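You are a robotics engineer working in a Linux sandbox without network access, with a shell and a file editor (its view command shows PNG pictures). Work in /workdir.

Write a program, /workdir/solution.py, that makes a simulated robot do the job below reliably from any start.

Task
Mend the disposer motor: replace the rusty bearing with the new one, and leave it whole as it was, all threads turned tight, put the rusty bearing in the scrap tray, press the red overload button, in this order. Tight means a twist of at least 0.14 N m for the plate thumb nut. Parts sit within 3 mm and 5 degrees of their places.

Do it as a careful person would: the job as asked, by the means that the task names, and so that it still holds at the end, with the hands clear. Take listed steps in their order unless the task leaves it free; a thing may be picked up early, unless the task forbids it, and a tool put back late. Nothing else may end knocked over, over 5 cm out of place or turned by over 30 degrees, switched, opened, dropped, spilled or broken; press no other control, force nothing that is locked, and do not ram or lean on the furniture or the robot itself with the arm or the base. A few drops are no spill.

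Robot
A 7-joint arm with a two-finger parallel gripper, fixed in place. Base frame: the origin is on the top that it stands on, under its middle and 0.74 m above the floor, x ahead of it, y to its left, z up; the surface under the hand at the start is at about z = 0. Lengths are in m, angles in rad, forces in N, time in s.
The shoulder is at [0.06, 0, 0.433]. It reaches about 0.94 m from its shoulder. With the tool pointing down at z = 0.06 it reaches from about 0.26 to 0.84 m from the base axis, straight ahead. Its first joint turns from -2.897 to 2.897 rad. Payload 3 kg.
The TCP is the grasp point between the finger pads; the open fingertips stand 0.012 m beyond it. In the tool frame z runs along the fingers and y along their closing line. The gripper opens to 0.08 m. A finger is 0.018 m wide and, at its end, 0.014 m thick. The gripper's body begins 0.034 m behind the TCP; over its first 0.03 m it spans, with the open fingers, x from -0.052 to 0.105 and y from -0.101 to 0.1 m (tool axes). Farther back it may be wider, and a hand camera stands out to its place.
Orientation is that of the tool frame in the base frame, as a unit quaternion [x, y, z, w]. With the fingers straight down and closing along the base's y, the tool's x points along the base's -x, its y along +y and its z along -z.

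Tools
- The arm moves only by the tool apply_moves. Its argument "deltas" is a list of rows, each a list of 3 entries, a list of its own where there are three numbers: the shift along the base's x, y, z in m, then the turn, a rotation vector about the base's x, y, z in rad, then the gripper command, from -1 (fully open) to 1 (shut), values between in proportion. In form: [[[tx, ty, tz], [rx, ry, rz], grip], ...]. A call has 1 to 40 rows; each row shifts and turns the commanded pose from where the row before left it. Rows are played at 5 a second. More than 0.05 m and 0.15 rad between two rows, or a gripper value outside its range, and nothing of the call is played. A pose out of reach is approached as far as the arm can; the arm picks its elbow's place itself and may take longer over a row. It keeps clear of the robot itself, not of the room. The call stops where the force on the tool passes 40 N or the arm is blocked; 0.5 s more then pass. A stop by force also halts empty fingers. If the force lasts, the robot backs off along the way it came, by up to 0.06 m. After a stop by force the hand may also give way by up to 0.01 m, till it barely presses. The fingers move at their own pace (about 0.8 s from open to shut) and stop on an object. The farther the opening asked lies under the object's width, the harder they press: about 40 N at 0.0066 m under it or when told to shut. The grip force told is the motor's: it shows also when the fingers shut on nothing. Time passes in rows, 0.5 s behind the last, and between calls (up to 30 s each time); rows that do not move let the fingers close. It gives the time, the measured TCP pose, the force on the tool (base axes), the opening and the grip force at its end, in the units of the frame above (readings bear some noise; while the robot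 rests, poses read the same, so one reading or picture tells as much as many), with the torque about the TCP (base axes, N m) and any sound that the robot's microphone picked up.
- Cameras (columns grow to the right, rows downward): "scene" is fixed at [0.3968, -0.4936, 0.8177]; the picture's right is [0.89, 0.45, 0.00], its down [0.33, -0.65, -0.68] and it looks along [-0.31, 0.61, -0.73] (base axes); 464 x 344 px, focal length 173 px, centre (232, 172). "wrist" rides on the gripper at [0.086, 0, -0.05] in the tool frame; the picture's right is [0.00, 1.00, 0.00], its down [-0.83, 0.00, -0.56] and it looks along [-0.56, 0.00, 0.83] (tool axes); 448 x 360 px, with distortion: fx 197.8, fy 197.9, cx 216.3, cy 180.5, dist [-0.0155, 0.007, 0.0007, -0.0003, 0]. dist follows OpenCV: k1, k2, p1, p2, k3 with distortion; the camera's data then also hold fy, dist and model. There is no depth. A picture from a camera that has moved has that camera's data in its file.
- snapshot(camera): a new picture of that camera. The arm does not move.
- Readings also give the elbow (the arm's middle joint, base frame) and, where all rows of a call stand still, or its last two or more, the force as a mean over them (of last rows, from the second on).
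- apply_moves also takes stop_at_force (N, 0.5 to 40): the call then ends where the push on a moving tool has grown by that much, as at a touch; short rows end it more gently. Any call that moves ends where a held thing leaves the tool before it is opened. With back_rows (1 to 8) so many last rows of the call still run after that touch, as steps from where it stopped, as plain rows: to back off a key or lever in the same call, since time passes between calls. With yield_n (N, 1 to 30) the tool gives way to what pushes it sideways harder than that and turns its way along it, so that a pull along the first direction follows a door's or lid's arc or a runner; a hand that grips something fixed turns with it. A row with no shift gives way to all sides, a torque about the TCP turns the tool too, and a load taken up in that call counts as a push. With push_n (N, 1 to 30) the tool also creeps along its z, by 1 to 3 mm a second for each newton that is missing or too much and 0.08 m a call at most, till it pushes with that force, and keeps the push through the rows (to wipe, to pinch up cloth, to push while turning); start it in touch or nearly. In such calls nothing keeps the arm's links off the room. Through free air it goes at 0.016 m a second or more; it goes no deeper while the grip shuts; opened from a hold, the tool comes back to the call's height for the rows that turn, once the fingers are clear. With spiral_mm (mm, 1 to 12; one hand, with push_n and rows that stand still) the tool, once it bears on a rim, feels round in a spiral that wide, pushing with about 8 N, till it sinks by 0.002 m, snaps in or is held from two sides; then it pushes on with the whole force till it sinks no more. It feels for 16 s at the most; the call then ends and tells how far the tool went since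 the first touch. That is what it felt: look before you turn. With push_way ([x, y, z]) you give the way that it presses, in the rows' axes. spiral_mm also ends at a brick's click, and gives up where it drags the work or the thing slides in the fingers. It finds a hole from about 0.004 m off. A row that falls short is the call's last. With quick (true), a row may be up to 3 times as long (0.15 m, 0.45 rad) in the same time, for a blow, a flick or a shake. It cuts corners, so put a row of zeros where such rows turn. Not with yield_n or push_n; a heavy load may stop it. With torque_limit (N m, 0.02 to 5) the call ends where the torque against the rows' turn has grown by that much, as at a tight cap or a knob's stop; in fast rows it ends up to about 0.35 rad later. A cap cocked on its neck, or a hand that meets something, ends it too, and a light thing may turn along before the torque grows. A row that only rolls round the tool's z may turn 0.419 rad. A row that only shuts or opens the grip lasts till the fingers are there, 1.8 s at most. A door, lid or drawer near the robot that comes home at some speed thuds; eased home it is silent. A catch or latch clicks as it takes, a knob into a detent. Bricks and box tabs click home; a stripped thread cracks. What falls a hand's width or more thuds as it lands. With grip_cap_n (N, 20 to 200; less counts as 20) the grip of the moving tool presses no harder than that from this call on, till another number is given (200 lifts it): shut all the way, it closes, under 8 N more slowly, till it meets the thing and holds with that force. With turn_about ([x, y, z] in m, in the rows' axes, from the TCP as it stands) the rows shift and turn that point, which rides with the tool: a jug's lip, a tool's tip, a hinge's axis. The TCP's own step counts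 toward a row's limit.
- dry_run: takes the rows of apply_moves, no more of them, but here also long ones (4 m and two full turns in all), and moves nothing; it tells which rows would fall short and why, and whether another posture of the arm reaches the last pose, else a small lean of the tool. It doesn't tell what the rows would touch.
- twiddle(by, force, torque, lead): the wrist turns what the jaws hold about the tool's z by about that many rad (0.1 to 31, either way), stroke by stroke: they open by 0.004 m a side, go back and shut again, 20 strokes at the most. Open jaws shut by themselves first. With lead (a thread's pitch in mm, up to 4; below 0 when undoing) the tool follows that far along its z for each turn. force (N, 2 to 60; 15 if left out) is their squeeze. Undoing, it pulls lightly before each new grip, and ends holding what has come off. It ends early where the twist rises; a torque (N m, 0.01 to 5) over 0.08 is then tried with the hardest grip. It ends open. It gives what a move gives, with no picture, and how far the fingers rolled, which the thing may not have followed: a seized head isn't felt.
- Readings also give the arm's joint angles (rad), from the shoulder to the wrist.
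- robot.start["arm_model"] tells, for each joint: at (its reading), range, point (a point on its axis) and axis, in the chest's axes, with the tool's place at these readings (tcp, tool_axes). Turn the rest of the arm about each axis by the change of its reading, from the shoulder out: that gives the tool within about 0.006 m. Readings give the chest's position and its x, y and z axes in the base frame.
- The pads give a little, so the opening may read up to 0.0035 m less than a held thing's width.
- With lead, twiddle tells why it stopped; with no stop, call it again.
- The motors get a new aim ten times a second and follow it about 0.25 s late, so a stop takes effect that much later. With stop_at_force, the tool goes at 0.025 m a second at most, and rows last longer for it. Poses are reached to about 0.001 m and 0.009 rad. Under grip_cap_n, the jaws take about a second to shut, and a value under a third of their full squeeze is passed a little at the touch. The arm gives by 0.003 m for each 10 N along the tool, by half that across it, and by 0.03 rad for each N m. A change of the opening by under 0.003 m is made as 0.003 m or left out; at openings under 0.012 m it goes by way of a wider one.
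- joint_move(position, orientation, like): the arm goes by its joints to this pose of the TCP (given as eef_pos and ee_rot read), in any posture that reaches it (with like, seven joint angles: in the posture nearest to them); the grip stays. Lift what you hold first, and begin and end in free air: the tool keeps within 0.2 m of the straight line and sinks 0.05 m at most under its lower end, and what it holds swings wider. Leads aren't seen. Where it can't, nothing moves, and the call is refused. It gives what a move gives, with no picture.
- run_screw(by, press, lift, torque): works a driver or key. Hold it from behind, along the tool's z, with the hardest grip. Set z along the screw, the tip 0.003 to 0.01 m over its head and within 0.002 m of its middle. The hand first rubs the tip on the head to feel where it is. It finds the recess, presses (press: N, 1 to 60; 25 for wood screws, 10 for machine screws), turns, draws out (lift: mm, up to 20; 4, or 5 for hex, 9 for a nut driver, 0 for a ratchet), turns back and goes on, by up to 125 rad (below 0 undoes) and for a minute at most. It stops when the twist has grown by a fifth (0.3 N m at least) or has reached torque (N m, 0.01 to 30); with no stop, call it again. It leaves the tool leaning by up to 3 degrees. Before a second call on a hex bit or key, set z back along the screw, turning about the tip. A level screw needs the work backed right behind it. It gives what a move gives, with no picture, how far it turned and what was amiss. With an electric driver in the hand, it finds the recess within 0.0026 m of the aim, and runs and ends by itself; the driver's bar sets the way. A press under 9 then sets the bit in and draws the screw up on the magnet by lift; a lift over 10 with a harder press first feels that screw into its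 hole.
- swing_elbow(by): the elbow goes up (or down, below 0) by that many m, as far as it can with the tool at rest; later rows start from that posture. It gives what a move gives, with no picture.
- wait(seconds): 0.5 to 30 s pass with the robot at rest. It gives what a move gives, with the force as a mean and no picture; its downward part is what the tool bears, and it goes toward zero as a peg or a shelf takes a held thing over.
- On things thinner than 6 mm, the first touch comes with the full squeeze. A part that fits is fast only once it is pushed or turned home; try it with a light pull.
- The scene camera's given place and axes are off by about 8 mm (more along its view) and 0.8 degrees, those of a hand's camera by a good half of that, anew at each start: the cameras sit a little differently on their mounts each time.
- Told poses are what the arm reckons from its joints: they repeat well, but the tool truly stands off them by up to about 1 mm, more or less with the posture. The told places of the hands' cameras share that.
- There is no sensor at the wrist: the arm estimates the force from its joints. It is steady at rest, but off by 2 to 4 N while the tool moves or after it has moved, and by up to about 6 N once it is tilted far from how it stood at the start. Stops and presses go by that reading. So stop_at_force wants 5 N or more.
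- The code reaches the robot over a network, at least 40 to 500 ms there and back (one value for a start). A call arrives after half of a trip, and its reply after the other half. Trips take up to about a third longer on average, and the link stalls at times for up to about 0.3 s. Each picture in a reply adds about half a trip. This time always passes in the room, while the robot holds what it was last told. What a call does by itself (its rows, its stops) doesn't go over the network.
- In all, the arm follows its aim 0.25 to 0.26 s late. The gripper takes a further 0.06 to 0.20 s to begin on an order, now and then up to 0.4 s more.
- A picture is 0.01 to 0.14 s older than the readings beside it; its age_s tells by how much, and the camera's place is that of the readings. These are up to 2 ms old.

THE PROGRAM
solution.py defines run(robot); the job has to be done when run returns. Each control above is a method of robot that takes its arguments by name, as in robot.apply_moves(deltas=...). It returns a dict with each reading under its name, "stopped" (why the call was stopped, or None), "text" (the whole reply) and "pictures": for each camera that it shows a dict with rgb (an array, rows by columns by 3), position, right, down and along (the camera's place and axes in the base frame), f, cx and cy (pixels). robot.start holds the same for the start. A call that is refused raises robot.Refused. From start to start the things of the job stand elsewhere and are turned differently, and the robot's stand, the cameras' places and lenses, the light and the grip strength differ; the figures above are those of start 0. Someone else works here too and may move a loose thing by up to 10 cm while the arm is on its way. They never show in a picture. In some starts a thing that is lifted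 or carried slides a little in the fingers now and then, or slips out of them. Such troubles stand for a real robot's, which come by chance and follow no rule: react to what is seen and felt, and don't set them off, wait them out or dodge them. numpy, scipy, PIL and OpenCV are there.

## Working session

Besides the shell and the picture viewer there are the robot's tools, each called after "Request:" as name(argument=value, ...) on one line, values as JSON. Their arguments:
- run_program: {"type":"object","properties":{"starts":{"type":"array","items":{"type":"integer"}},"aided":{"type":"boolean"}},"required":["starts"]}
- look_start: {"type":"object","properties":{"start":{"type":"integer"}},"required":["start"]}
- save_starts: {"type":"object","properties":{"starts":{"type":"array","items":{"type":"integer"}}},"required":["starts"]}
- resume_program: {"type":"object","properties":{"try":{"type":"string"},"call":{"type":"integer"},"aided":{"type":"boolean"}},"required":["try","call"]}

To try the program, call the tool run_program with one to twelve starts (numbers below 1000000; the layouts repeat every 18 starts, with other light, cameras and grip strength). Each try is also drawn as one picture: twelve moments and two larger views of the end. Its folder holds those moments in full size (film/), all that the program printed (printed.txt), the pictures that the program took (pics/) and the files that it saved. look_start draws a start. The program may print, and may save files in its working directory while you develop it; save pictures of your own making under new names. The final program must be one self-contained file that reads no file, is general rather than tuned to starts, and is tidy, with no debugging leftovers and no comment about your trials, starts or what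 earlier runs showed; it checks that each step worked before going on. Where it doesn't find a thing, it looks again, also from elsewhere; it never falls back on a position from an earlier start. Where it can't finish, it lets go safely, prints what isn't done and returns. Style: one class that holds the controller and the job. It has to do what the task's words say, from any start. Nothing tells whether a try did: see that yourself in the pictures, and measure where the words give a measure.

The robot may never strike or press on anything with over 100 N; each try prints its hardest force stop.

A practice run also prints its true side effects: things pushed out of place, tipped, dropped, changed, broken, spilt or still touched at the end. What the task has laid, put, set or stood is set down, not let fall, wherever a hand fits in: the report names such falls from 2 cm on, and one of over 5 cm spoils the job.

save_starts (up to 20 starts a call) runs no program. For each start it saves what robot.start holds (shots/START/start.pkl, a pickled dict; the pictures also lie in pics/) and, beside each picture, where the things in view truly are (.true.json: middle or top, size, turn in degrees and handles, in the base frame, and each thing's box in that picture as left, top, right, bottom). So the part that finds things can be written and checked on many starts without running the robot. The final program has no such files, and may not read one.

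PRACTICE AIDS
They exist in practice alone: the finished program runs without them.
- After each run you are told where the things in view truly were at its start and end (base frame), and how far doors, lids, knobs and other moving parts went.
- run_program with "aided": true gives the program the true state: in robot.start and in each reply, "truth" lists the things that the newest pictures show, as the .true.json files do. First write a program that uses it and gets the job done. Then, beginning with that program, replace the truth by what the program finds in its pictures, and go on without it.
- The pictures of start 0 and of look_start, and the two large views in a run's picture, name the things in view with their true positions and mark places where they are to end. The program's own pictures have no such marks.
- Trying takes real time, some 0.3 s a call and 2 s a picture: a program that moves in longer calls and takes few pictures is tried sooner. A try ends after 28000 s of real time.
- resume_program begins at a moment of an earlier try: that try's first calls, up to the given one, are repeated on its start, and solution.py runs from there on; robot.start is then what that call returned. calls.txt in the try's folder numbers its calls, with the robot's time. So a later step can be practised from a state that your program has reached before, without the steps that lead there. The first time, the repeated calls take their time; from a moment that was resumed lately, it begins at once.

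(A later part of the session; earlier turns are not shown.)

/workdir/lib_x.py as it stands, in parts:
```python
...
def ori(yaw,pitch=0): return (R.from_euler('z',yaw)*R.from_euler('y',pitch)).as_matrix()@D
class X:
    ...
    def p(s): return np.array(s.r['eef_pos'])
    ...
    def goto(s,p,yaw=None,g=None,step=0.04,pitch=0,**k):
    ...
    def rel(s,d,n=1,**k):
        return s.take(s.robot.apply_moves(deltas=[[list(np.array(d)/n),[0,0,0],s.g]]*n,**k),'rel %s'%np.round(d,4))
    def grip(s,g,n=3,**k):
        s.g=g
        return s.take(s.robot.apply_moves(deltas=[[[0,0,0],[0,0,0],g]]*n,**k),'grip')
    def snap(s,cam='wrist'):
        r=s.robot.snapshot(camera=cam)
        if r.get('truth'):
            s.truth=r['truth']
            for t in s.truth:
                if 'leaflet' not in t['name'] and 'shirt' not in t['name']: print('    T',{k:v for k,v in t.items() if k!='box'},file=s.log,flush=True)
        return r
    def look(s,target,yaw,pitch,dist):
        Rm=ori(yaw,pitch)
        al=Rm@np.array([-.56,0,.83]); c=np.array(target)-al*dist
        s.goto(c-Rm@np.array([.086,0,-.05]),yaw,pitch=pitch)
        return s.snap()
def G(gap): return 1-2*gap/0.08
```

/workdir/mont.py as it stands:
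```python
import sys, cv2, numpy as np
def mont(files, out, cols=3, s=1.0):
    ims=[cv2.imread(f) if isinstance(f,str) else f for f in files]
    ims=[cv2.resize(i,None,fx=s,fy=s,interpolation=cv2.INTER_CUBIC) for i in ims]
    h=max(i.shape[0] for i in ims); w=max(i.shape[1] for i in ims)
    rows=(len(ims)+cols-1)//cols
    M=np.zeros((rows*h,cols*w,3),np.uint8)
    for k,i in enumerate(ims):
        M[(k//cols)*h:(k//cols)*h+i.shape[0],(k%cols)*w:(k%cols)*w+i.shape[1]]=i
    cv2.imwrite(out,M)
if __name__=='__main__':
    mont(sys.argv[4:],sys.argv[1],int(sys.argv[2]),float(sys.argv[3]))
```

```bash
cd /workdir; d=$(ls -d runs/*|tail -1); grep -v '    T' $d/log.txt | sed 's/| gripper_force/gf/; s/ee_rot[^|]*|//; s/torque[^|]*|//'; tail -12 $d/log.txt|cut -c1-200;  python3 mont.py v/a.png 4 0.9 $(ls $d/pics/*_wrist.png | tail -n +2 | head -9); python3 mont.py v/b.png 2 1.8 $(ls $d/pics/*_wrist.png | tail -4)
```

```text
goto [0.411  0.2265 0.21  ] clock: 3.0 | eef_pos: [0.4109, 0.2272, 0.2098] |  force: [-1.0, -1.1, -0.9] |  finger_gap: 0.0357 gf: 0.1
goto [0.411  0.2265 0.168 ] clock: 5.6 | eef_pos: [0.4113, 0.2268, 0.1678] |  force: [0.6, -1.4, -0.1] |  finger_gap: 0.0357 gf: 0.0
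twiddle clock: 69.4 | eef_pos: [0.4108, 0.2265, 0.1699] |  force: [-1.0, -0.8, 0.0] | mean force: [-1.08, -0.78, 0.11] |  finger_gap: 0.0327 gf: 0.1 | fingers rolled: -16.755 | strokes: 6
twiddle clock: 141.1 | eef_pos: [0.4107, 0.2265, 0.172] |  force: [1.2, -0.7, -2.8] | mean force: [1.2, -0.64, -2.81] |  finger_gap: 0.0327 gf: 0.1 | fingers rolled: -15.708 | strokes: 6
twiddle clock: 171.4 | eef_pos: [0.411, 0.2259, 0.1777] |  force: [-0.4, 0.6, 0.1] |  finger_gap: 0.0205 gf: 17.8 | fingers rolled: -6.283 | strokes: 3 | stopped: it has come off its thread and is still held
goto [0.411  0.2259 0.2077] clock: 172.9 | eef_pos: [0.4109, 0.2263, 0.2079] |  force: [0.6, -1.6, -0.3] |  finger_gap: 0.0203 gf: 35.9
goto [0.32 0.   0.21] clock: 179.2 | eef_pos: [0.3377, 0.0444, 0.2101] |  force: [-1.2, -1.4, -1.1] |  finger_gap: 0.0203 gf: 35.9 | out of reach, approached as far as the arm can: row 28 (row 28: the arm would meet the robot's body; short by 0.006 m and 0.122 rad)
goto [0.32 0.   0.03] clock: 180.1 | eef_pos: [0.3378, 0.0443, 0.2091] |  force: [-0.9, -2.1, -0.4] |  finger_gap: 0.0203 gf: 36.0 | out of reach, approached as far as the arm can: row 1 (row 1: the arm would meet the robot's body; short by 0.036 m and 0.0 rad)
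goto [0.32  0.    0.005] clock: 181.0 | eef_pos: [0.3378, 0.0443, 0.2091] |  force: [-1.0, -2.1, -0.4] |  finger_gap: 0.0203 gf: 35.7 | out of reach, approached as far as the arm can: row 1 (row 1: the arm would meet the robot's body; short by 0.005 m and 0.0 rad)
goto [0.32  0.    0.005] clock: 181.8 | eef_pos: [0.3378, 0.0443, 0.2091] |  force: [-1.0, -2.1, -0.4] |  finger_gap: 0.0203 gf: 35.9 | out of reach, approached as far as the arm can: row 1 (row 1: the arm would meet the robot's body; short by 0.005 m and 0.0 rad)
grip clock: 183.6 | eef_pos: [0.3378, 0.0443, 0.2091] |  force: [-1.0, -2.1, -0.1] | mean force: [-1.0, -2.09, -0.19] |  finger_gap: 0.0363 gf: 0.1 | heard: thud
goto [0.32 0.   0.05] clock: 184.5 | eef_pos: [0.3378, 0.0443, 0.2091] |  force: [-1.0, -2.1, -0.1] |  finger_gap: 0.0363 gf: 0.0 | out of reach, approached as far as the arm can: row 1 (row 1: the arm would meet the robot's body; short by 0.033 m and 0.0 rad)
goto [0.32 0.   0.22] clock: 185.6 | eef_pos: [0.3378, 0.0443, 0.2091] |  force: [-0.9, -2.1, -0.1] |  finger_gap: 0.0363 gf: 0.1 | out of reach, approached as far as the arm can: row 1 (row 1: the arm would meet the robot's body; short by 0.024 m and 0.0 rad)
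goto [0.549 0.217 0.21 ] clock: 188.3 | eef_pos: [0.5491, 0.2167, 0.2094] |  force: [1.0, -1.3, 1.1] |  finger_gap: 0.0363 gf: 0.0
goto [0.549 0.217 0.168] clock: 190.9 | eef_pos: [0.5492, 0.2173, 0.1688] |  force: [-1.7, -0.4, 1.1] |  finger_gap: 0.0363 gf: 0.1
twiddle clock: 254.2 | eef_pos: [0.5484, 0.2172, 0.1706] |  force: [0.5, -1.9, -1.9] | mean force: [0.46, -1.88, -1.9] |  finger_gap: 0.0327 gf: 0.0 | fingers rolled: -16.581 | strokes: 6
twiddle clock: 325.0 | eef_pos: [0.5485, 0.2175, 0.1734] |  force: [-0.2, 0.1, 0.7] | mean force: [-0.18, 0.14, 0.66] |  finger_gap: 0.0327 gf: 0.0 | fingers rolled: -15.708 | strokes: 6
twiddle clock: 355.0 | eef_pos: [0.5483, 0.2171, 0.1787] |  force: [1.0, -0.1, -0.4] |  finger_gap: 0.0205 gf: 17.9 | fingers rolled: -6.109 | strokes: 3 | stopped: it has come off its thread and is still held
goto [0.5483 0.2171 0.2087] clock: 356.5 | eef_pos: [0.548, 0.2169, 0.2093] |  force: [-1.0, -1.1, -3.2] |  finger_gap: 0.0203 gf: 36.3
goto [0.38 0.   0.21] clock: 363.8 | eef_pos: [0.3784, -0.0008, 0.2092] |  force: [-1.8, 0.1, -1.3] |  finger_gap: 0.0203 gf: 36.5
goto [0.38 0.   0.03] clock: 366.4 | eef_pos: [0.3807, 0.0004, 0.0302] |  force: [-1.5, 0.0, -2.5] |  finger_gap: 0.0203 gf: 36.2
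goto [0.38  0.    0.005] clock: 368.2 | eef_pos: [0.3798, 0.0008, 0.0143] |  force: [0.3, 0.6, -1.4] |  finger_gap: 0.0203 gf: 35.5 | stopped in row 6: the force on the tool changed by as much as was asked; the commanded pose now lies on the row's line, as far along as the tool got
grip clock: 370.0 | eef_pos: [0.3798, 0.0001, 0.0142] |  force: [0.6, 0.8, -1.8] | mean force: [0.55, 0.73, -1.59] |  finger_gap: 0.0363 gf: 0.0
goto [0.38 0.   0.05] clock: 371.1 | eef_pos: [0.3798, -0.0004, 0.0502] |  force: [-0.1, -0.3, 0.4] |  finger_gap: 0.0363 gf: 0.0
goto [0.38 0.   0.22] clock: 373.9 | eef_pos: [0.38, 0.0009, 0.2197] |  force: [0.3, -1.3, -2.2] |  finger_gap: 0.0363 gf: 0.0
goto [0.4708 0.222  0.2511] clock: 376.2 | eef_pos: [0.4706, 0.2218, 0.2517] |  force: [-0.3, -1.4, -1.6] |  finger_gap: 0.0363 gf: 0.1
goto [0.48  0.222 0.22 ] clock: 378.0 | eef_pos: [0.48, 0.2216, 0.2202] |  force: [-0.8, -0.8, -0.7] |  finger_gap: 0.08 gf: 0.0
goto [0.48  0.222 0.168] clock: 381.0 | eef_pos: [0.4802, 0.2221, 0.168] |  force: [1.5, -1.7, 0.5] |  finger_gap: 0.08 gf: 0.0
grip clock: 383.1 | eef_pos: [0.4801, 0.2221, 0.168] |  force: [1.4, -1.3, 0.5] | mean force: [1.27, -1.39, 0.92] |  finger_gap: 0.0445 gf: 36.8
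rel [0.   0.   0.01] clock: 385.1 | eef_pos: [0.4805, 0.2215, 0.1762] |  force: [1.1, -0.2, -4.6] |  finger_gap: 0.0443 gf: 36.3
rel [0.   0.   0.03] clock: 387.3 | eef_pos: [0.4802, 0.2221, 0.2075] |  force: [0.7, 0.6, -4.4] |  finger_gap: 0.0435 gf: 36.7
goto [0.52 0.   0.23] clock: 389.7 | eef_pos: [0.5198, -0.0002, 0.2305] |  force: [0.0, -0.1, -3.9] |  finger_gap: 0.0435 gf: 37.3
goto [0.52 0.   0.04] clock: 391.6 | eef_pos: [0.5197, -0.0001, 0.0394] |  force: [0.8, -0.8, -2.8] |  finger_gap: 0.0435 gf: 36.2
goto [0.52  0.    0.005] clock: 393.6 | eef_pos: [0.5205, 0.0003, 0.018] |  force: [0.6, -1.8, -3.5] |  finger_gap: 0.0437 gf: 36.9 | stopped in row 7: the force on the tool changed by as much as was asked; the commanded pose now lies on the row's line, as far along as the tool got
grip clock: 395.5 | eef_pos: [0.5204, 0.0002, 0.018] |  force: [0.4, -1.9, -0.5] | mean force: [0.29, -1.82, -0.84] |  finger_gap: 0.0796 gf: 0.1
goto [0.52 0.   0.06] clock: 396.8 | eef_pos: [0.5193, -0.0004, 0.0598] |  force: [-0.6, -0.8, -1.8] |  finger_gap: 0.0796 gf: 0.0
goto [0.52 0.   0.25] clock: 399.0 | eef_pos: [0.52, 0.0, 0.2499] |  force: [0.6, -0.4, -0.4] |  finger_gap: 0.0796 gf: 0.0
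goto [0.5198 0.222  0.2325] clock: 401.1 | eef_pos: [0.5194, 0.2224, 0.2327] |  force: [0.1, -2.9, 0.2] |  finger_gap: 0.0796 gf: 0.0
goto [0.482  0.222  0.2245] clock: 403.1 | eef_pos: [0.4833, 0.2223, 0.2238] |  force: [0.8, -1.0, 0.2] |  finger_gap: 0.0796 gf: 0.1
goto [0.48   0.224  0.2245] clock: 406.6 | eef_pos: [0.48, 0.2233, 0.2253] |  force: [0.3, -1.2, 0.5] |  finger_gap: 0.0796 gf: 0.1
goto [0.48   0.2019 0.2218] clock: 408.4 | eef_pos: [0.4795, 0.2028, 0.2223] |  force: [0.2, -0.9, 0.1] |  finger_gap: 0.0796 gf: 0.1
    T {'name': 'scrap tray', 'centre': [0.713, 0.228, 0.011], 'size': [0.13, 0.11, 0.022], 'yaw': -20.0, 'tilt': 0, 'foot_top_z': [0.0, 0.022]}
    T {'name': 'spare bearing tray', 'centre': [0.219, 0.144, 0.006], 'size': [0.13, 0.11, 0.011], 'yaw': 2.0, 'tilt': 0, 'foot_top_z': [0.0, 0.011]}
goto [0.48   0.2019 0.2218] clock: 408.4 | eef_pos: [0.4795, 0.2028, 0.2223] | ee_rot: [0.701, -0.697, -0.106, -0.108] | force: [0.2, -0.9, 0.1] | torque: [-0.14, 0.06, 0.09] | finger_gap: 0.0796 | gr
    T {'name': 'jammed disposer motor', 'centre': [0.48, 0.222, 0.083], 'size': [0.19, 0.18, 0.166], 'yaw': -4.0, 'tilt': 0, 'foot_top_z': [0.0, 0.166]}
    T {'name': 'new bearing', 'centre': [0.219, 0.144, 0.01], 'size': [0.035, 0.035, 0.011], 'yaw': 2.0, 'tilt': 0, 'foot_top_z': [0.004, 0.015]}
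    T {'name': 'bronze collar', 'centre': [0.48, 0.222, 0.143], 'size': [0.026, 0.026, 0.012], 'yaw': -4.0, 'tilt': 0, 'foot_top_z': [0.137, 0.149]}
    T {'name': 'motor end plate', 'centre': [0.52, 0.0, 0.01], 'size': [0.162, 0.162, 0.019], 'yaw': 0.0, 'tilt': 0, 'foot_top_z': [0.0, 0.019]}
    T {'name': 'rusty bearing', 'centre': [0.48, 0.222, 0.132], 'size': [0.035, 0.035, 0.011], 'yaw': -4.0, 'tilt': 0, 'foot_top_z': [0.126, 0.137]}
    T {'name': 'jam scrap', 'top': [0.713, 0.228, 0.004], 'size': [0.124, 0.104], 'yaw': -20.0}
    T {'name': 'red overload button', 'centre': [0.506, 0.168, 0.153], 'handles': [[0.506, 0.168, 0.159]], 'moves': 'slides', 'axis': [0.0, 0.0, -1.0], 'now': -0.0, 'shut_open': [0.0, 0.004]}
    T {'name': 'scrap tray', 'centre': [0.713, 0.228, 0.011], 'size': [0.13, 0.11, 0.022], 'yaw': -20.0, 'tilt': 0, 'foot_top_z': [0.0, 0.022]}
    T {'name': 'spare bearing tray', 'centre': [0.219, 0.144, 0.006], 'size': [0.13, 0.11, 0.011], 'yaw': 2.0, 'tilt': 0, 'foot_top_z': [0.0, 0.011]}
```

View /workdir/v/a.png

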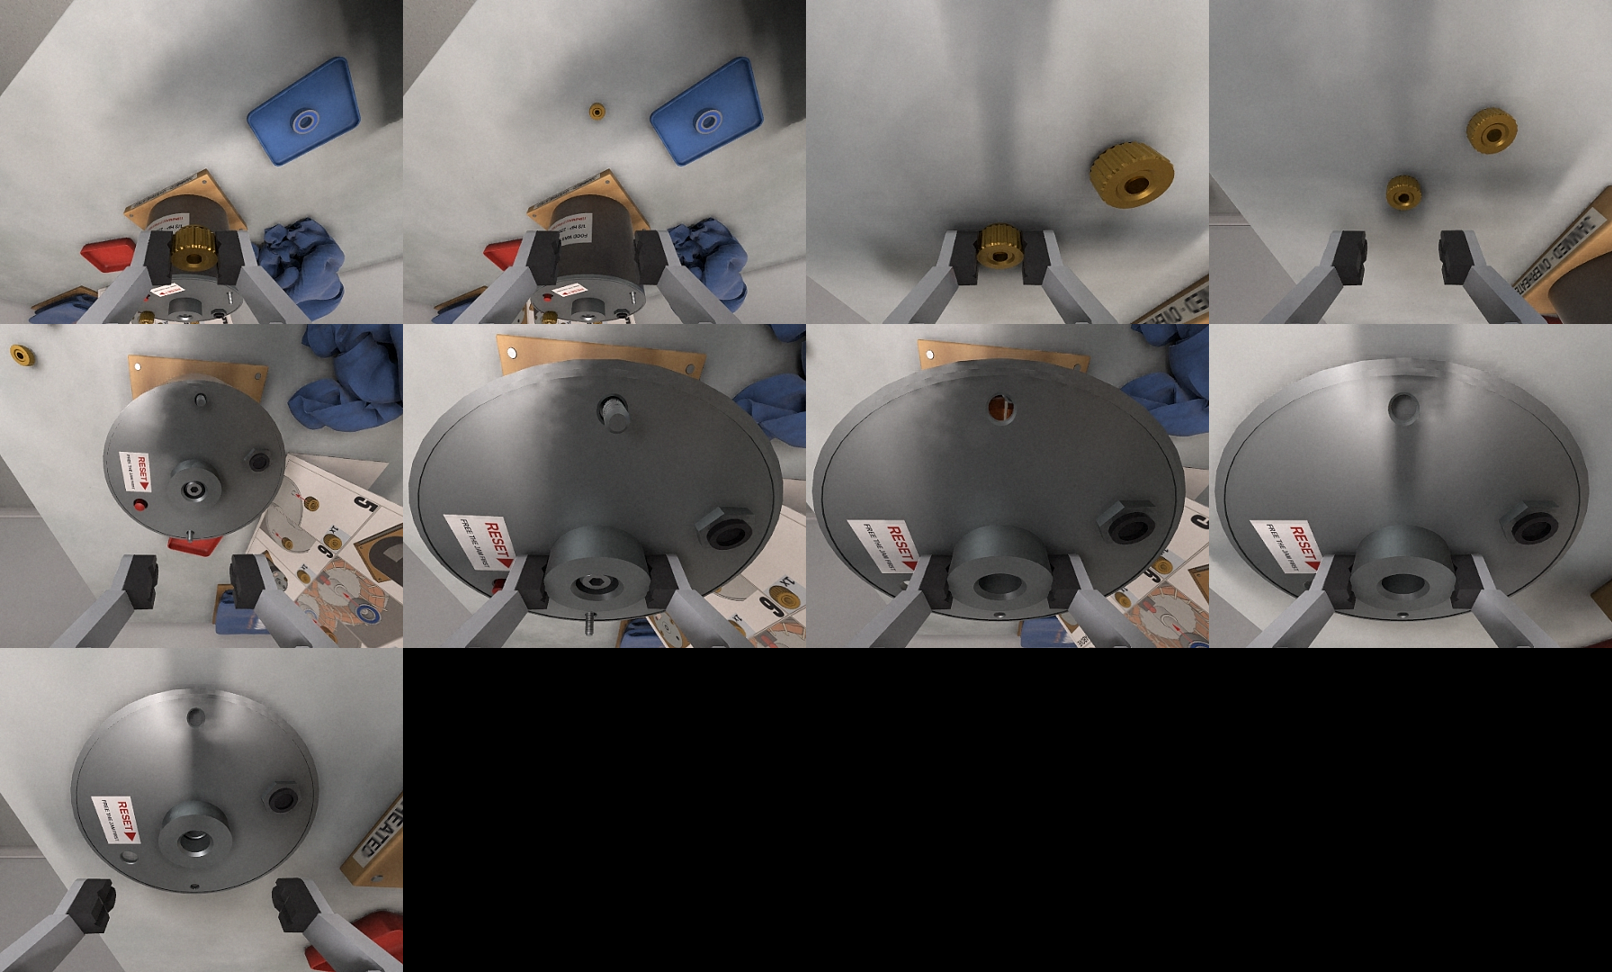

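View /workdir/v/b.png

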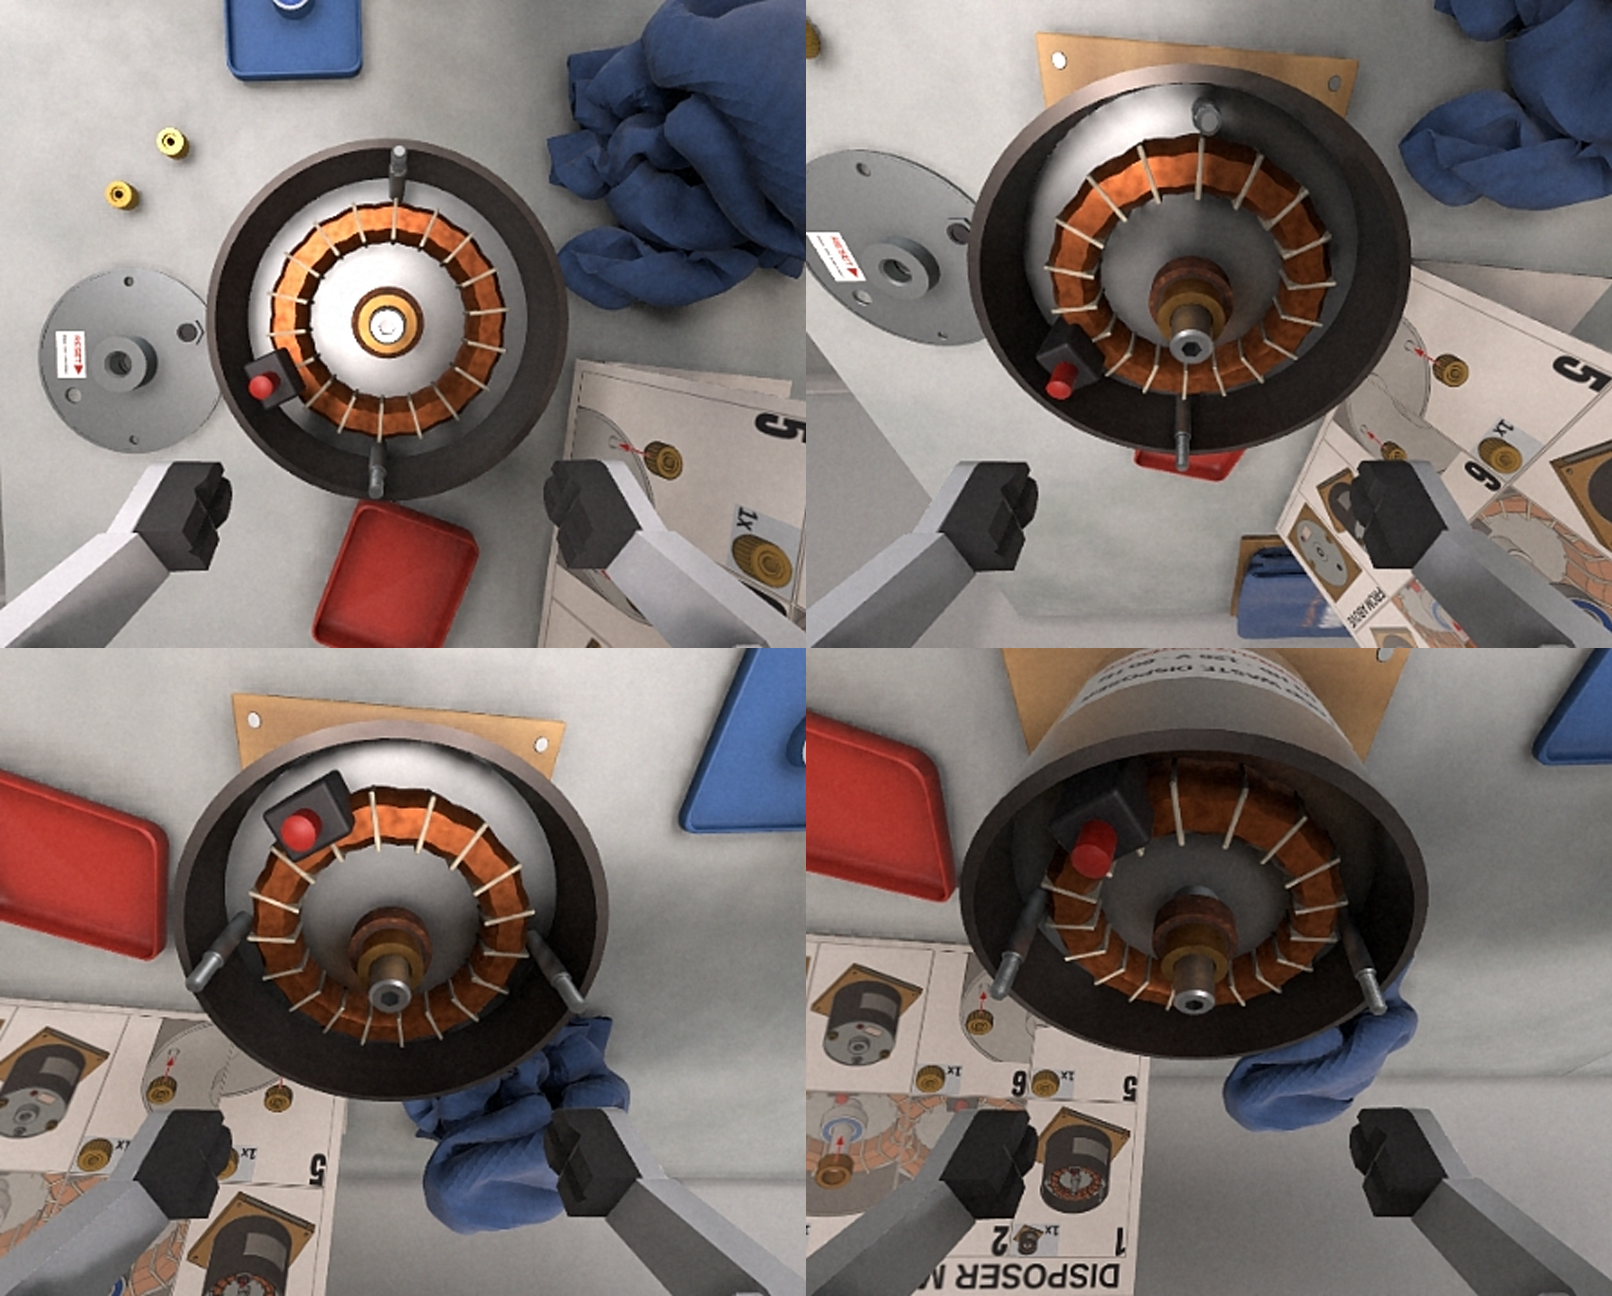

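```bash
cd /workdir; tail -2 runs/005_start3/calls.txt; cat > x1.py <<'E'
def run(robot):
    x=X(robot)
    m=np.array([0.48,0.222]); 
    x.goto([*m,0.22],0.4,G(0.045))
    x.goto([*m,0.1505],step=0.02,stop_at_force=10)
    x.grip(1,5); x.snap()
    x.rel([0,0,0.005],3); x.rel([0,0,0.04],8); x.snap()
    park=np.array([0.43,-0.09])
    x.goto([*m,0.21]); x.goto([0.43,0,0.21],0); x.goto([*park,0.03],0)
    x.goto([*park,0.005],step=0.005,stop_at_force=6); x.snap()
    x.grip(G(0.045)); x.goto([*park,0.05]); x.snap()
    x.goto([*park,0.22])
    x.goto([*m,0.22],0.4,G(0.052)); x.snap()
    x.goto([*m,0.1395],step=0.02,stop_at_force=10)
    x.grip(1,5); x.snap()
    for i in range(4): x.rel([0,0,0.003],2)
    x.rel([0,0,0.04],8); x.snap()
    park=np.array([0.36,-0.09])
    x.goto([*m,0.21]); x.goto([0.43,0,0.21],0); x.goto([*park,0.03],0)
    x.goto([*park,0.005],step=0.005,stop_at_force=6); x.snap()
    x.grip(G(0.052)); x.goto([*park,0.05]); x.snap()
    x.goto([0.42,0.0,0.25],1.57)
    b=np.array([0.219,0.144])
    for yaw in [1.0,1.5,2.0,2.5,3.0,3.5,-0.5,-1.0]:
        p0=x.p(); 
        r=robot.dry_run(deltas=[[[0,0,0],[0,0,yaw-1.57],-1],[list(np.array([*b,0.25])-p0),[0,0,0],-1],[[0,0,-0.232],[0,0,0],-1]])
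        print(yaw,r['text'],list(r.keys()),file=x.log)
    x.goto([*b,0.25],2.8); x.snap()
    x.goto([*b,0.06],2.8); x.snap()
    x.goto([*b,0.0175],step=0.02,stop_at_force=10)
    x.grip(1,5); x.snap()
    x.goto([*b,0.22]); x.snap()
    x.goto([*m,0.22],0.4); x.snap()
    x.goto([*m,0.19],0.4); x.snap()
E
cat lib_x.py x1.py > solution.py; cat > sl.sh <<'E'
d=${1:-$(ls -d runs/*|tail -1)}; grep -v '    T' $d/log.txt | sed 's/| gripper_force/gf/; s/ee_rot[^|]*|//; s/torque:[^|]*|//; s/mean force[^|]*|//; s/finger_//; s/eef_//; s/; the commanded pose now.*//'
E
```

```text
53 408.4 s apply_moves
54 408.5 s snapshot
```

Request:
resume_program(try="005_start3", call=54, aided=true)

```text
start 3: the program ran to its end; ended at 486 s after 57 calls; force stops 0; side effects: none; picture: runs/006_start3/film.png
truly, at the start (base frame, m): jammed disposer motor middle [0.48, 0.222, 0.083], turned -4.0 degrees; new bearing middle [0.219, 0.144, 0.01], turned 2.0 degrees; motor end plate middle [0.48, 0.222, 0.16], turned -4.0 degrees; plate thumb nut middle [0.411, 0.226, 0.16], turned -4.0 degrees; plate thumb nut middle [0.549, 0.217, 0.16], turned -4.0 degrees; jam scrap top [0.713, 0.228, 0.004], turned -20.0 degrees; red overload button middle [0.507, 0.168, 0.153], slid to -0.0 (shut 0.0, open 0.004)
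truly, at the end (base frame, m): jammed disposer motor middle [0.48, 0.222, 0.083], turned -4.0 degrees; new bearing middle [0.219, 0.144, 0.01], turned 2.0 degrees; bronze collar middle [0.43, -0.09, 0.006], turned -26.0 degrees; motor end plate middle [0.52, 0.0, 0.01], turned 0.0 degrees; rusty bearing middle [0.36, -0.09, 0.006], turned -27.0 degrees; jam scrap top [0.713, 0.228, 0.004], turned -20.0 degrees; red overload button middle [0.506, 0.168, 0.153], slid to -0.0 (shut 0.0, open 0.004); scrap tray middle [0.713, 0.228, 0.011], turned -20.0 degrees; blue work t-shirt middle [0.352, 0.477, 0.04], its own corners (two of the hem, then the upper outer ends) [[0.342, 0.36, 0.002], [0.333, 0.488, 0.002], [0.456, 0.376, 0.002], [0.281, 0.404, 0.001]], the middle of its top edge [0.376, 0.611, 0.005], 13% lying open; spare bearing tray middle [0.219, 0.144, 0.006], turned 2.0 degrees; disposer motor leaflet middle [0.735, 0.458, 0.133], turned -6.0 degrees
truly, parts that move: red overload button slides from 0 (shut) to 4 (open) mm: -0 at the start, -0 to -0 on the way, -0 at the end
```

```bash
cd /workdir; d=$(ls -d runs/*|tail -1); echo $d; sh sl.sh; python3 mont.py v/a.png 4 0.9 $(ls $d/pics/*_wrist.png | tail -n 15); tail -3 $d/calls.txt
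```

```text
runs/006_start3
goto [0.48  0.222 0.22 ] clock: 411.3 | pos: [0.4792, 0.222, 0.2188] |  force: [0.1, -1.4, 0.9] |  gap: 0.0446 gf: 0.0
goto [0.48   0.222  0.1505] clock: 414.9 | pos: [0.48, 0.2218, 0.1502] |  force: [-0.2, -0.6, -0.4] |  gap: 0.0446 gf: 0.1
grip clock: 417.0 | pos: [0.4799, 0.2218, 0.1502] |  force: [-0.2, -0.6, -0.4] |   gap: 0.0251 gf: 36.4
rel [0.    0.    0.005] clock: 418.5 | pos: [0.4798, 0.2217, 0.156] |  force: [0.2, -1.2, -0.8] |  gap: 0.0251 gf: 37.3
rel [0.   0.   0.04] clock: 420.8 | pos: [0.4802, 0.2217, 0.1955] |  force: [-0.7, -0.8, -1.0] |  gap: 0.0251 gf: 37.5
goto [0.48  0.222 0.21 ] clock: 422.2 | pos: [0.4802, 0.222, 0.2099] |  force: [0.9, 0.1, -1.9] |  gap: 0.0251 gf: 36.9
goto [0.43 0.   0.21] clock: 424.3 | pos: [0.4296, 0.0001, 0.2103] |  force: [1.0, -1.6, -1.6] |  gap: 0.0251 gf: 37.1
goto [ 0.43 -0.09  0.03] clock: 426.4 | pos: [0.4295, -0.0901, 0.0299] |  force: [-1.0, -0.3, -0.7] |  gap: 0.0251 gf: 36.6
goto [ 0.43  -0.09   0.005] clock: 428.1 | pos: [0.4306, -0.09, 0.0128] |  force: [-1.3, -1.1, 0.8] |  gap: 0.0251 gf: 37.2 | stopped in row 5: the force on the tool changed by as much as was asked
grip clock: 430.1 | pos: [0.4306, -0.09, 0.0128] |  force: [-1.3, -1.1, 1.1] |   gap: 0.045 gf: 0.0
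goto [ 0.43 -0.09  0.05] clock: 431.1 | pos: [0.43, -0.0896, 0.05] |  force: [-0.3, -0.5, -1.2] |  gap: 0.045 gf: 0.1
goto [ 0.43 -0.09  0.22] clock: 433.4 | pos: [0.4295, -0.0902, 0.2197] |  force: [-0.7, -0.1, -0.6] |  gap: 0.045 gf: 0.2
goto [0.48  0.222 0.22 ] clock: 435.9 | pos: [0.4804, 0.2217, 0.2199] |  force: [0.1, -1.4, -0.8] |  gap: 0.0521 gf: 0.0
goto [0.48   0.222  0.1395] clock: 440.2 | pos: [0.4802, 0.2216, 0.1398] |  force: [-0.3, -2.3, -0.4] |  gap: 0.0521 gf: 0.0
grip clock: 442.1 | pos: [0.4801, 0.2216, 0.1398] |  force: [-0.4, -2.1, -0.3] |   gap: 0.034 gf: 36.9
rel [0.    0.    0.003] clock: 443.4 | pos: [0.4801, 0.2217, 0.1421] |  force: [-0.6, -1.7, -1.7] |  gap: 0.034 gf: 37.1
rel [0.    0.    0.003] clock: 444.5 | pos: [0.48, 0.2218, 0.1458] |  force: [-0.4, -2.2, -1.9] |  gap: 0.034 gf: 37.5
rel [0.    0.    0.003] clock: 445.6 | pos: [0.48, 0.2217, 0.1491] |  force: [0.4, -2.4, -1.7] |  gap: 0.034 gf: 36.6
rel [0.    0.    0.003] clock: 446.7 | pos: [0.48, 0.2218, 0.1513] |  force: [0.6, -1.6, -1.8] |  gap: 0.034 gf: 36.7
rel [0.   0.   0.04] clock: 449.0 | pos: [0.4798, 0.2216, 0.1918] |  force: [-0.8, -3.1, -1.3] |  gap: 0.034 gf: 37.1
goto [0.48  0.222 0.21 ] clock: 450.4 | pos: [0.4799, 0.222, 0.2093] |  force: [0.0, -1.8, -0.6] |  gap: 0.034 gf: 36.3
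goto [0.43 0.   0.21] clock: 452.5 | pos: [0.4304, 0.0003, 0.21] |  force: [0.8, -1.3, -2.0] |  gap: 0.034 gf: 37.5
goto [ 0.36 -0.09  0.03] clock: 454.6 | pos: [0.3595, -0.0895, 0.0302] |  force: [-0.9, -0.7, -1.1] |  gap: 0.034 gf: 37.4
goto [ 0.36  -0.09   0.005] clock: 456.4 | pos: [0.3602, -0.0898, 0.0134] |  force: [-1.6, -2.3, -0.5] |  gap: 0.034 gf: 36.9 | stopped in row 6: the force on the tool changed by as much as was asked
grip clock: 458.2 | pos: [0.3602, -0.0898, 0.0134] |  force: [-1.8, -2.3, -0.5] |   gap: 0.0521 gf: 0.1
goto [ 0.36 -0.09  0.05] clock: 459.3 | pos: [0.3602, -0.0897, 0.0503] |  force: [0.7, -1.9, -0.6] |  gap: 0.0521 gf: 0.1
goto [0.42 0.   0.25] clock: 462.9 | pos: [0.4196, -0.0001, 0.2497] |  force: [0.6, -2.6, -2.0] |  gap: 0.0521 gf: 0.1
1.0 would fall short: row 2, 3 (row 2: the arm would meet the robot's body; short by 0.134 m and 0.0 rad; no clear posture reaches the last pose from here; it does with the tool turned by [-0.105, 0.506, 0.0] rad about the base axes) ['stopped', 'text', 'would fall short', 'truth', 'pictures']
1.5 would fall short: row 2, 3 (row 2: the arm would meet the robot's body; short by 0.134 m and 0.0 rad; no clear posture reaches the last pose from here; it does with the tool turned by [0.035, 0.524, 0.0] rad about the base axes) ['stopped', 'text', 'would fall short', 'truth', 'pictures']
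2.0 would fall short: row 2, 3 (row 2: the arm would meet the robot's body; short by 0.136 m and 0.0 rad; no clear posture reaches the last pose from here; it does with the tool turned by [-0.227, 0.471, 0.0] rad about the base axes) ['stopped', 'text', 'would fall short', 'truth', 'pictures']
2.5 would fall short: row 2, 3 (row 2: the arm would meet the robot's body; short by 0.136 m and 0.0 rad; no clear posture reaches the last pose from here; it does with the tool turned by [-0.209, 0.157, 0.0] rad about the base axes) ['stopped', 'text', 'would fall short', 'truth', 'pictures']
3.0 would fall short: row 2, 3 (row 2: the arm would meet the robot's body; short by 0.136 m and 0.0 rad; another posture of the arm reaches the last pose) ['stopped', 'text', 'would fall short', 'truth', 'pictures']
3.5 would fall short: row 2, 3 (row 2: the arm would meet the robot's body; short by 0.134 m and 0.0 rad; another posture of the arm reaches the last pose) ['stopped', 'text', 'would fall short', 'truth', 'pictures']
-0.5 would fall short: row 2, 3 (row 2: the arm would meet the robot's body; short by 0.148 m and 0.0 rad; no clear posture reaches the last pose from here; it does with the tool turned by [-0.157, 0.506, 0.0] rad about the base axes) ['stopped', 'text', 'would fall short', 'truth', 'pictures']
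-1.0 would fall short: row 2, 3 (row 2: the arm would meet the robot's body; short by 0.134 m and 0.0 rad; no clear posture reaches the last pose from here; it does with the tool turned by [-0.279, 0.436, 0.0] rad about the base axes) ['stopped', 'text', 'would fall short', 'truth', 'pictures']
goto [0.219 0.144 0.25 ] clock: 465.9 | pos: [0.33, 0.0647, 0.2498] |  force: [0.8, 0.0, -0.6] |  gap: 0.0521 gf: 0.1 | out of reach, approached as far as the arm can: row 5 (row 5: the arm would meet the robot's body; short by 0.026 m and 0.122 rad)
goto [0.219 0.144 0.06 ] clock: 467.1 | pos: [0.327, 0.0665, 0.2447] |  force: [0.2, -0.7, -0.3] |  gap: 0.0521 gf: 0.0 | out of reach, approached as far as the arm can: row 1 (row 1: the arm would meet the robot's body; short by 0.033 m and 0.087 rad)
goto [0.219  0.144  0.0175] clock: 476.6 | pos: [0.2384, 0.1293, 0.059] |  force: [-0.1, 0.0, -0.3] |  gap: 0.0521 gf: 0.1 | out of reach, approached as far as the arm can: row 12 (row 12: the arm would meet the robot's body; short by 0.01 m and 0.0 rad)
grip clock: 478.9 | pos: [0.2384, 0.1292, 0.0589] |  force: [-0.1, 0.1, -0.3] |   gap: 0.0 gf: 27.9
goto [0.219 0.144 0.22 ] clock: 480.6 | pos: [0.2279, 0.1375, 0.1461] |  force: [0.3, -0.8, 1.1] |  gap: 0.0 gf: 27.9 | out of reach, approached as far as the arm can: row 3 (row 3: joint 4 at its end (1 is at the shoulder); short by 0.01 m and 0.0 rad)
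goto [0.48  0.222 0.22 ] clock: 484.4 | pos: [0.481, 0.2223, 0.2205] |  force: [-1.1, -1.5, -1.5] |  gap: 0.0 gf: 28.2
goto [0.48  0.222 0.19 ] clock: 485.8 | pos: [0.4797, 0.2216, 0.19] |  force: [1.3, 1.2, -0.7] |  gap: 0.0 gf: 28.6
109 484.6 s snapshot
110 485.8 s apply_moves
111 485.9 s snapshot
```

```bash
cd /workdir; cat > x1.py <<'E'
import time
def run(robot):
    x=X(robot)
    x.goto([0.40,0.0,0.42],0)
    x.look([0.12,0.0,0.05],0,0.8,0.45)
    x.look([0.15,0.15,0.05],0.7,0.8,0.45)
    x.goto([0.45,0.0,0.30],0)
    for b in [(0.204,0.082),(0.219,0.144),(0.256,0.088),(0.191,0.181),(0.057,0.248),(-0.057,0.262),(0.284,0.132)]:
        b=np.array([*b,0.0175]); az=np.arctan2(b[1],b[0]-.06); u=np.array([np.cos(az),np.sin(az),0])
        print(b,'az',az.round(2),'r',np.hypot(b[1],b[0]-.06).round(3),file=x.log)
        for dy in [-1.57,-0.8,-0.4,0,0.4,0.8,1.57,2.4,3.14]:
            out=''
            for t in [0,0.12,0.24,0.36,0.5,0.65]:
                yaw=az+dy; pit=t if abs(dy)<=1.6 else -t
                s0=np.array([.06,0,0.25])+0.4*u
                Rm=ori(yaw,pit); pre=b-Rm[:,2]*0.0+np.array([0,0,0.05])
                s1=np.array([.06,0,0.10])+0.33*u
                rows=[[list(s0-x.p()),[0,0,az],-1],[[0,0,0],[0,0,dy/2],-1],[[0,0,0],[0,0,dy/2],-1],[list(s1-s0),list(pit*Rm[:,1]),-1],[list(pre-s1),[0,0,0],-1],[list(b-pre),[0,0,0],-1]]
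                r=robot.dry_run(deltas=rows); w=r.get('would fall short')
                tx=r['text']
                out+=' ok  ' if not ('would fall short: row' in tx) else ' '+tx.split('row ')[1][0]+('B' if 'body' in tx else 'J')+('P' if 'another posture' in tx else '-')+' '
            print('   ',dy,out,file=x.log,flush=True)
    print(r)
E
cat lib_x.py x1.py > solution.py
```

```text
(no output)
```

Request:
run_program(starts=[12])

```text
start 12: the program ran to its end; ended at 142 s after 384 calls; force stops 0; side effects: none; picture: runs/007_start12/film.png
truly, at the start (base frame, m): jammed disposer motor middle [0.493, 0.15, 0.083], turned -37.0 degrees; new bearing middle [0.204, 0.082, 0.01], turned -17.0 degrees; motor end plate middle [0.493, 0.15, 0.16], turned -37.0 degrees; plate thumb nut middle [0.438, 0.191, 0.16], turned -37.0 degrees; plate thumb nut middle [0.548, 0.108, 0.16], turned -37.0 degrees; jam scrap top [0.77, 0.13, 0.004], turned 36.0 degrees; red overload button middle [0.486, 0.09, 0.153], slid to -0.0 (shut 0.0, open 0.004)
truly, at the end (base frame, m): jammed disposer motor middle [0.493, 0.15, 0.083], turned -37.0 degrees; new bearing middle [0.204, 0.082, 0.01], turned -17.0 degrees; motor end plate middle [0.493, 0.15, 0.16], turned -37.0 degrees; plate thumb nut middle [0.438, 0.191, 0.16], turned -37.0 degrees; plate thumb nut middle [0.548, 0.108, 0.16], turned -37.0 degrees; jam scrap top [0.77, 0.13, 0.004], turned 36.0 degrees; red overload button middle [0.486, 0.09, 0.153], slid to -0.0 (shut 0.0, open 0.004); spare bearing tray middle [0.204, 0.082, 0.006], turned -17.0 degrees
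truly, parts that move: red overload button slides from 0 (shut) to 4 (open) mm: -0 at the start, -0 to -0 on the way, -0 at the end
{'stopped': None, 'text': 'every row is in reach', 'every row is in reach': '', 'pictures': {}}
```

```bash
cd /workdir; d=$(ls -d runs/*|tail -1); echo $d; sh sl.sh; python3 mont.py v/a.png 2 1.5 $(ls $d/pics/*.png); tail -3 $d/calls.txt
```

```text
runs/007_start12
goto [0.4  0.   0.42] clock: 1.9 | pos: [0.3996, 0.0002, 0.4202] |  force: [0.6, 0.0, -0.2] |  gap: 0.0801 gf: 0.0
goto [0.2364 0.     0.3945] clock: 4.1 | pos: [0.2362, 0.0004, 0.3948] |  force: [0.0, -1.6, 0.9] |  gap: 0.0801 gf: 0.0
goto [0.239  0.225  0.3945] clock: 7.1 | pos: [0.2387, 0.2246, 0.3933] |  force: [-0.1, -1.8, 2.5] |  gap: 0.0801 gf: 0.1
goto [0.45 0.   0.3 ] clock: 10.4 | pos: [0.4509, -0.0009, 0.3002] |  force: [0.4, -0.3, 0.1] |  gap: 0.0801 gf: 0.1
[0.204  0.082  0.0175] az 0.52 r 0.166
    -1.57  5B-  5J-  5B-  5B-  5B-  5B- 
    -0.8  5B-  6B-  6B-  6B-  ok   ok  
    -0.4  5B-  5B-  5B-  5B-  6BP  ok  
    0  5B-  5B-  5B-  5B-  6BP  ok  
    0.4  5B-  5B-  5B-  5B-  5B-  5B- 
    0.8  5B-  5B-  5B-  5B-  5B-  5B- 
    1.57  5J-  5J-  5B-  5B-  5B-  5B- 
    2.4  ok   ok   ok   ok   ok   ok  
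    3.14  6B-  6B-  ok   ok   ok   ok  
[0.219  0.144  0.0175] az 0.74 r 0.215
    -1.57  5B-  6B-  6B-  6B-  ok   ok  
    -0.8  6B-  6B-  6B-  6B-  ok   ok  
    -0.4  6B-  6B-  6B-  6B-  ok   ok  
    0  6B-  6B-  6B-  ok   ok   ok  
    0.4  5B-  5B-  5B-  5B-  5B-  5B- 
    0.8  5B-  5B-  5B-  5B-  5B-  5B- 
    1.57  5B-  5B-  5B-  5B-  5B-  5B- 
    2.4  ok   ok   ok   ok   ok   ok  
    3.14  6B-  6B-  ok   ok   ok   ok  
[0.256  0.088  0.0175] az 0.42 r 0.215
    -1.57  ok   ok   ok   ok   ok   ok  
    -0.8  ok   ok   ok   ok   ok   ok  
    -0.4  6B-  ok   ok   ok   ok   ok  
    0  ok   ok   ok   ok   ok   ok  
    0.4  ok   ok   ok   ok   ok   ok  
    0.8  ok   ok   ok   ok   ok   ok  
    1.57  ok   ok   ok   ok   6B-  6B- 
    2.4  ok   ok   ok   ok   ok   ok  
    3.14  ok   ok   ok   ok   ok   ok  
[0.191  0.181  0.0175] az 0.94 r 0.223
    -1.57  5B-  5B-  5B-  5B-  5B-  6B- 
    -0.8  6B-  6B-  6B-  6B-  ok   ok  
    -0.4  6B-  6B-  6B-  6B-  ok   ok  
    0  5B-  5B-  5B-  5B-  5BP  5BP 
    0.4  5B-  5B-  5B-  5B-  5B-  5B- 
    0.8  5B-  5B-  5B-  5B-  5B-  5B- 
    1.57  5B-  5B-  5B-  5B-  5B-  5B- 
    2.4  6B-  6B-  ok   ok   ok   ok  
    3.14  5B-  5B-  5B-  5B-  5BP  5BP 
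[0.057  0.248  0.0175] az 1.58 r 0.248
    -1.57  5B-  5B-  5B-  5B-  5B-  5B- 
    -0.8  5B-  5B-  5B-  5B-  5B-  5B- 
    -0.4  5B-  6B-  6B-  6B-  6BP  ok  
    0  6B-  6B-  6B-  6B-  ok   4BP 
    0.4  5B-  5B-  5B-  4B-  4B-  4BP 
    0.8  5B-  5B-  4B-  4B-  4B-  4B- 
    1.57  5B-  5B-  5B-  4B-  4B-  4B- 
    2.4  5B-  5B-  5B-  5B-  5B-  5B- 
    3.14  6B-  6B-  6B-  6B-  ok   ok  
[-0.057   0.262   0.0175] az 1.99 r 0.287
    -1.57  1B-  1B-  1B-  1B-  1B-  1B- 
    -0.8  1B-  1B-  1B-  1B-  1BP  1BP 
    -0.4  1B-  1B-  1B-  1B-  1BP  1BP 
    0  1B-  1B-  1B-  1B-  1BP  1BP 
    0.4  1B-  1B-  1B-  1B-  1B-  1B- 
    0.8  1B-  1B-  1B-  1B-  1B-  1B- 
    1.57  1B-  1B-  1B-  1B-  1B-  1B- 
    2.4  1B-  1B-  1BP  1BP  1BP  1BP 
    3.14  1B-  1B-  1BP  1BP  1BP  1BP 
[0.284  0.132  0.0175] az 0.53 r 0.26
    -1.57  ok   ok   ok   ok   ok   ok  
    -0.8  ok   ok   ok   ok   ok   ok  
    -0.4  ok   ok   ok   ok   ok   ok  
    0  ok   ok   ok   ok   ok   ok  
    0.4  ok   ok   ok   ok   ok   ok  
    0.8  ok   ok   ok   ok   ok   ok  
    1.57  ok   ok   ok   ok   ok   ok  
    2.4  ok   ok   ok   ok   ok   ok  
    3.14  ok   ok   ok   ok   ok   ok  
382 140.6 s dry_run
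383 141.2 s dry_run
384 141.5 s dry_run
```

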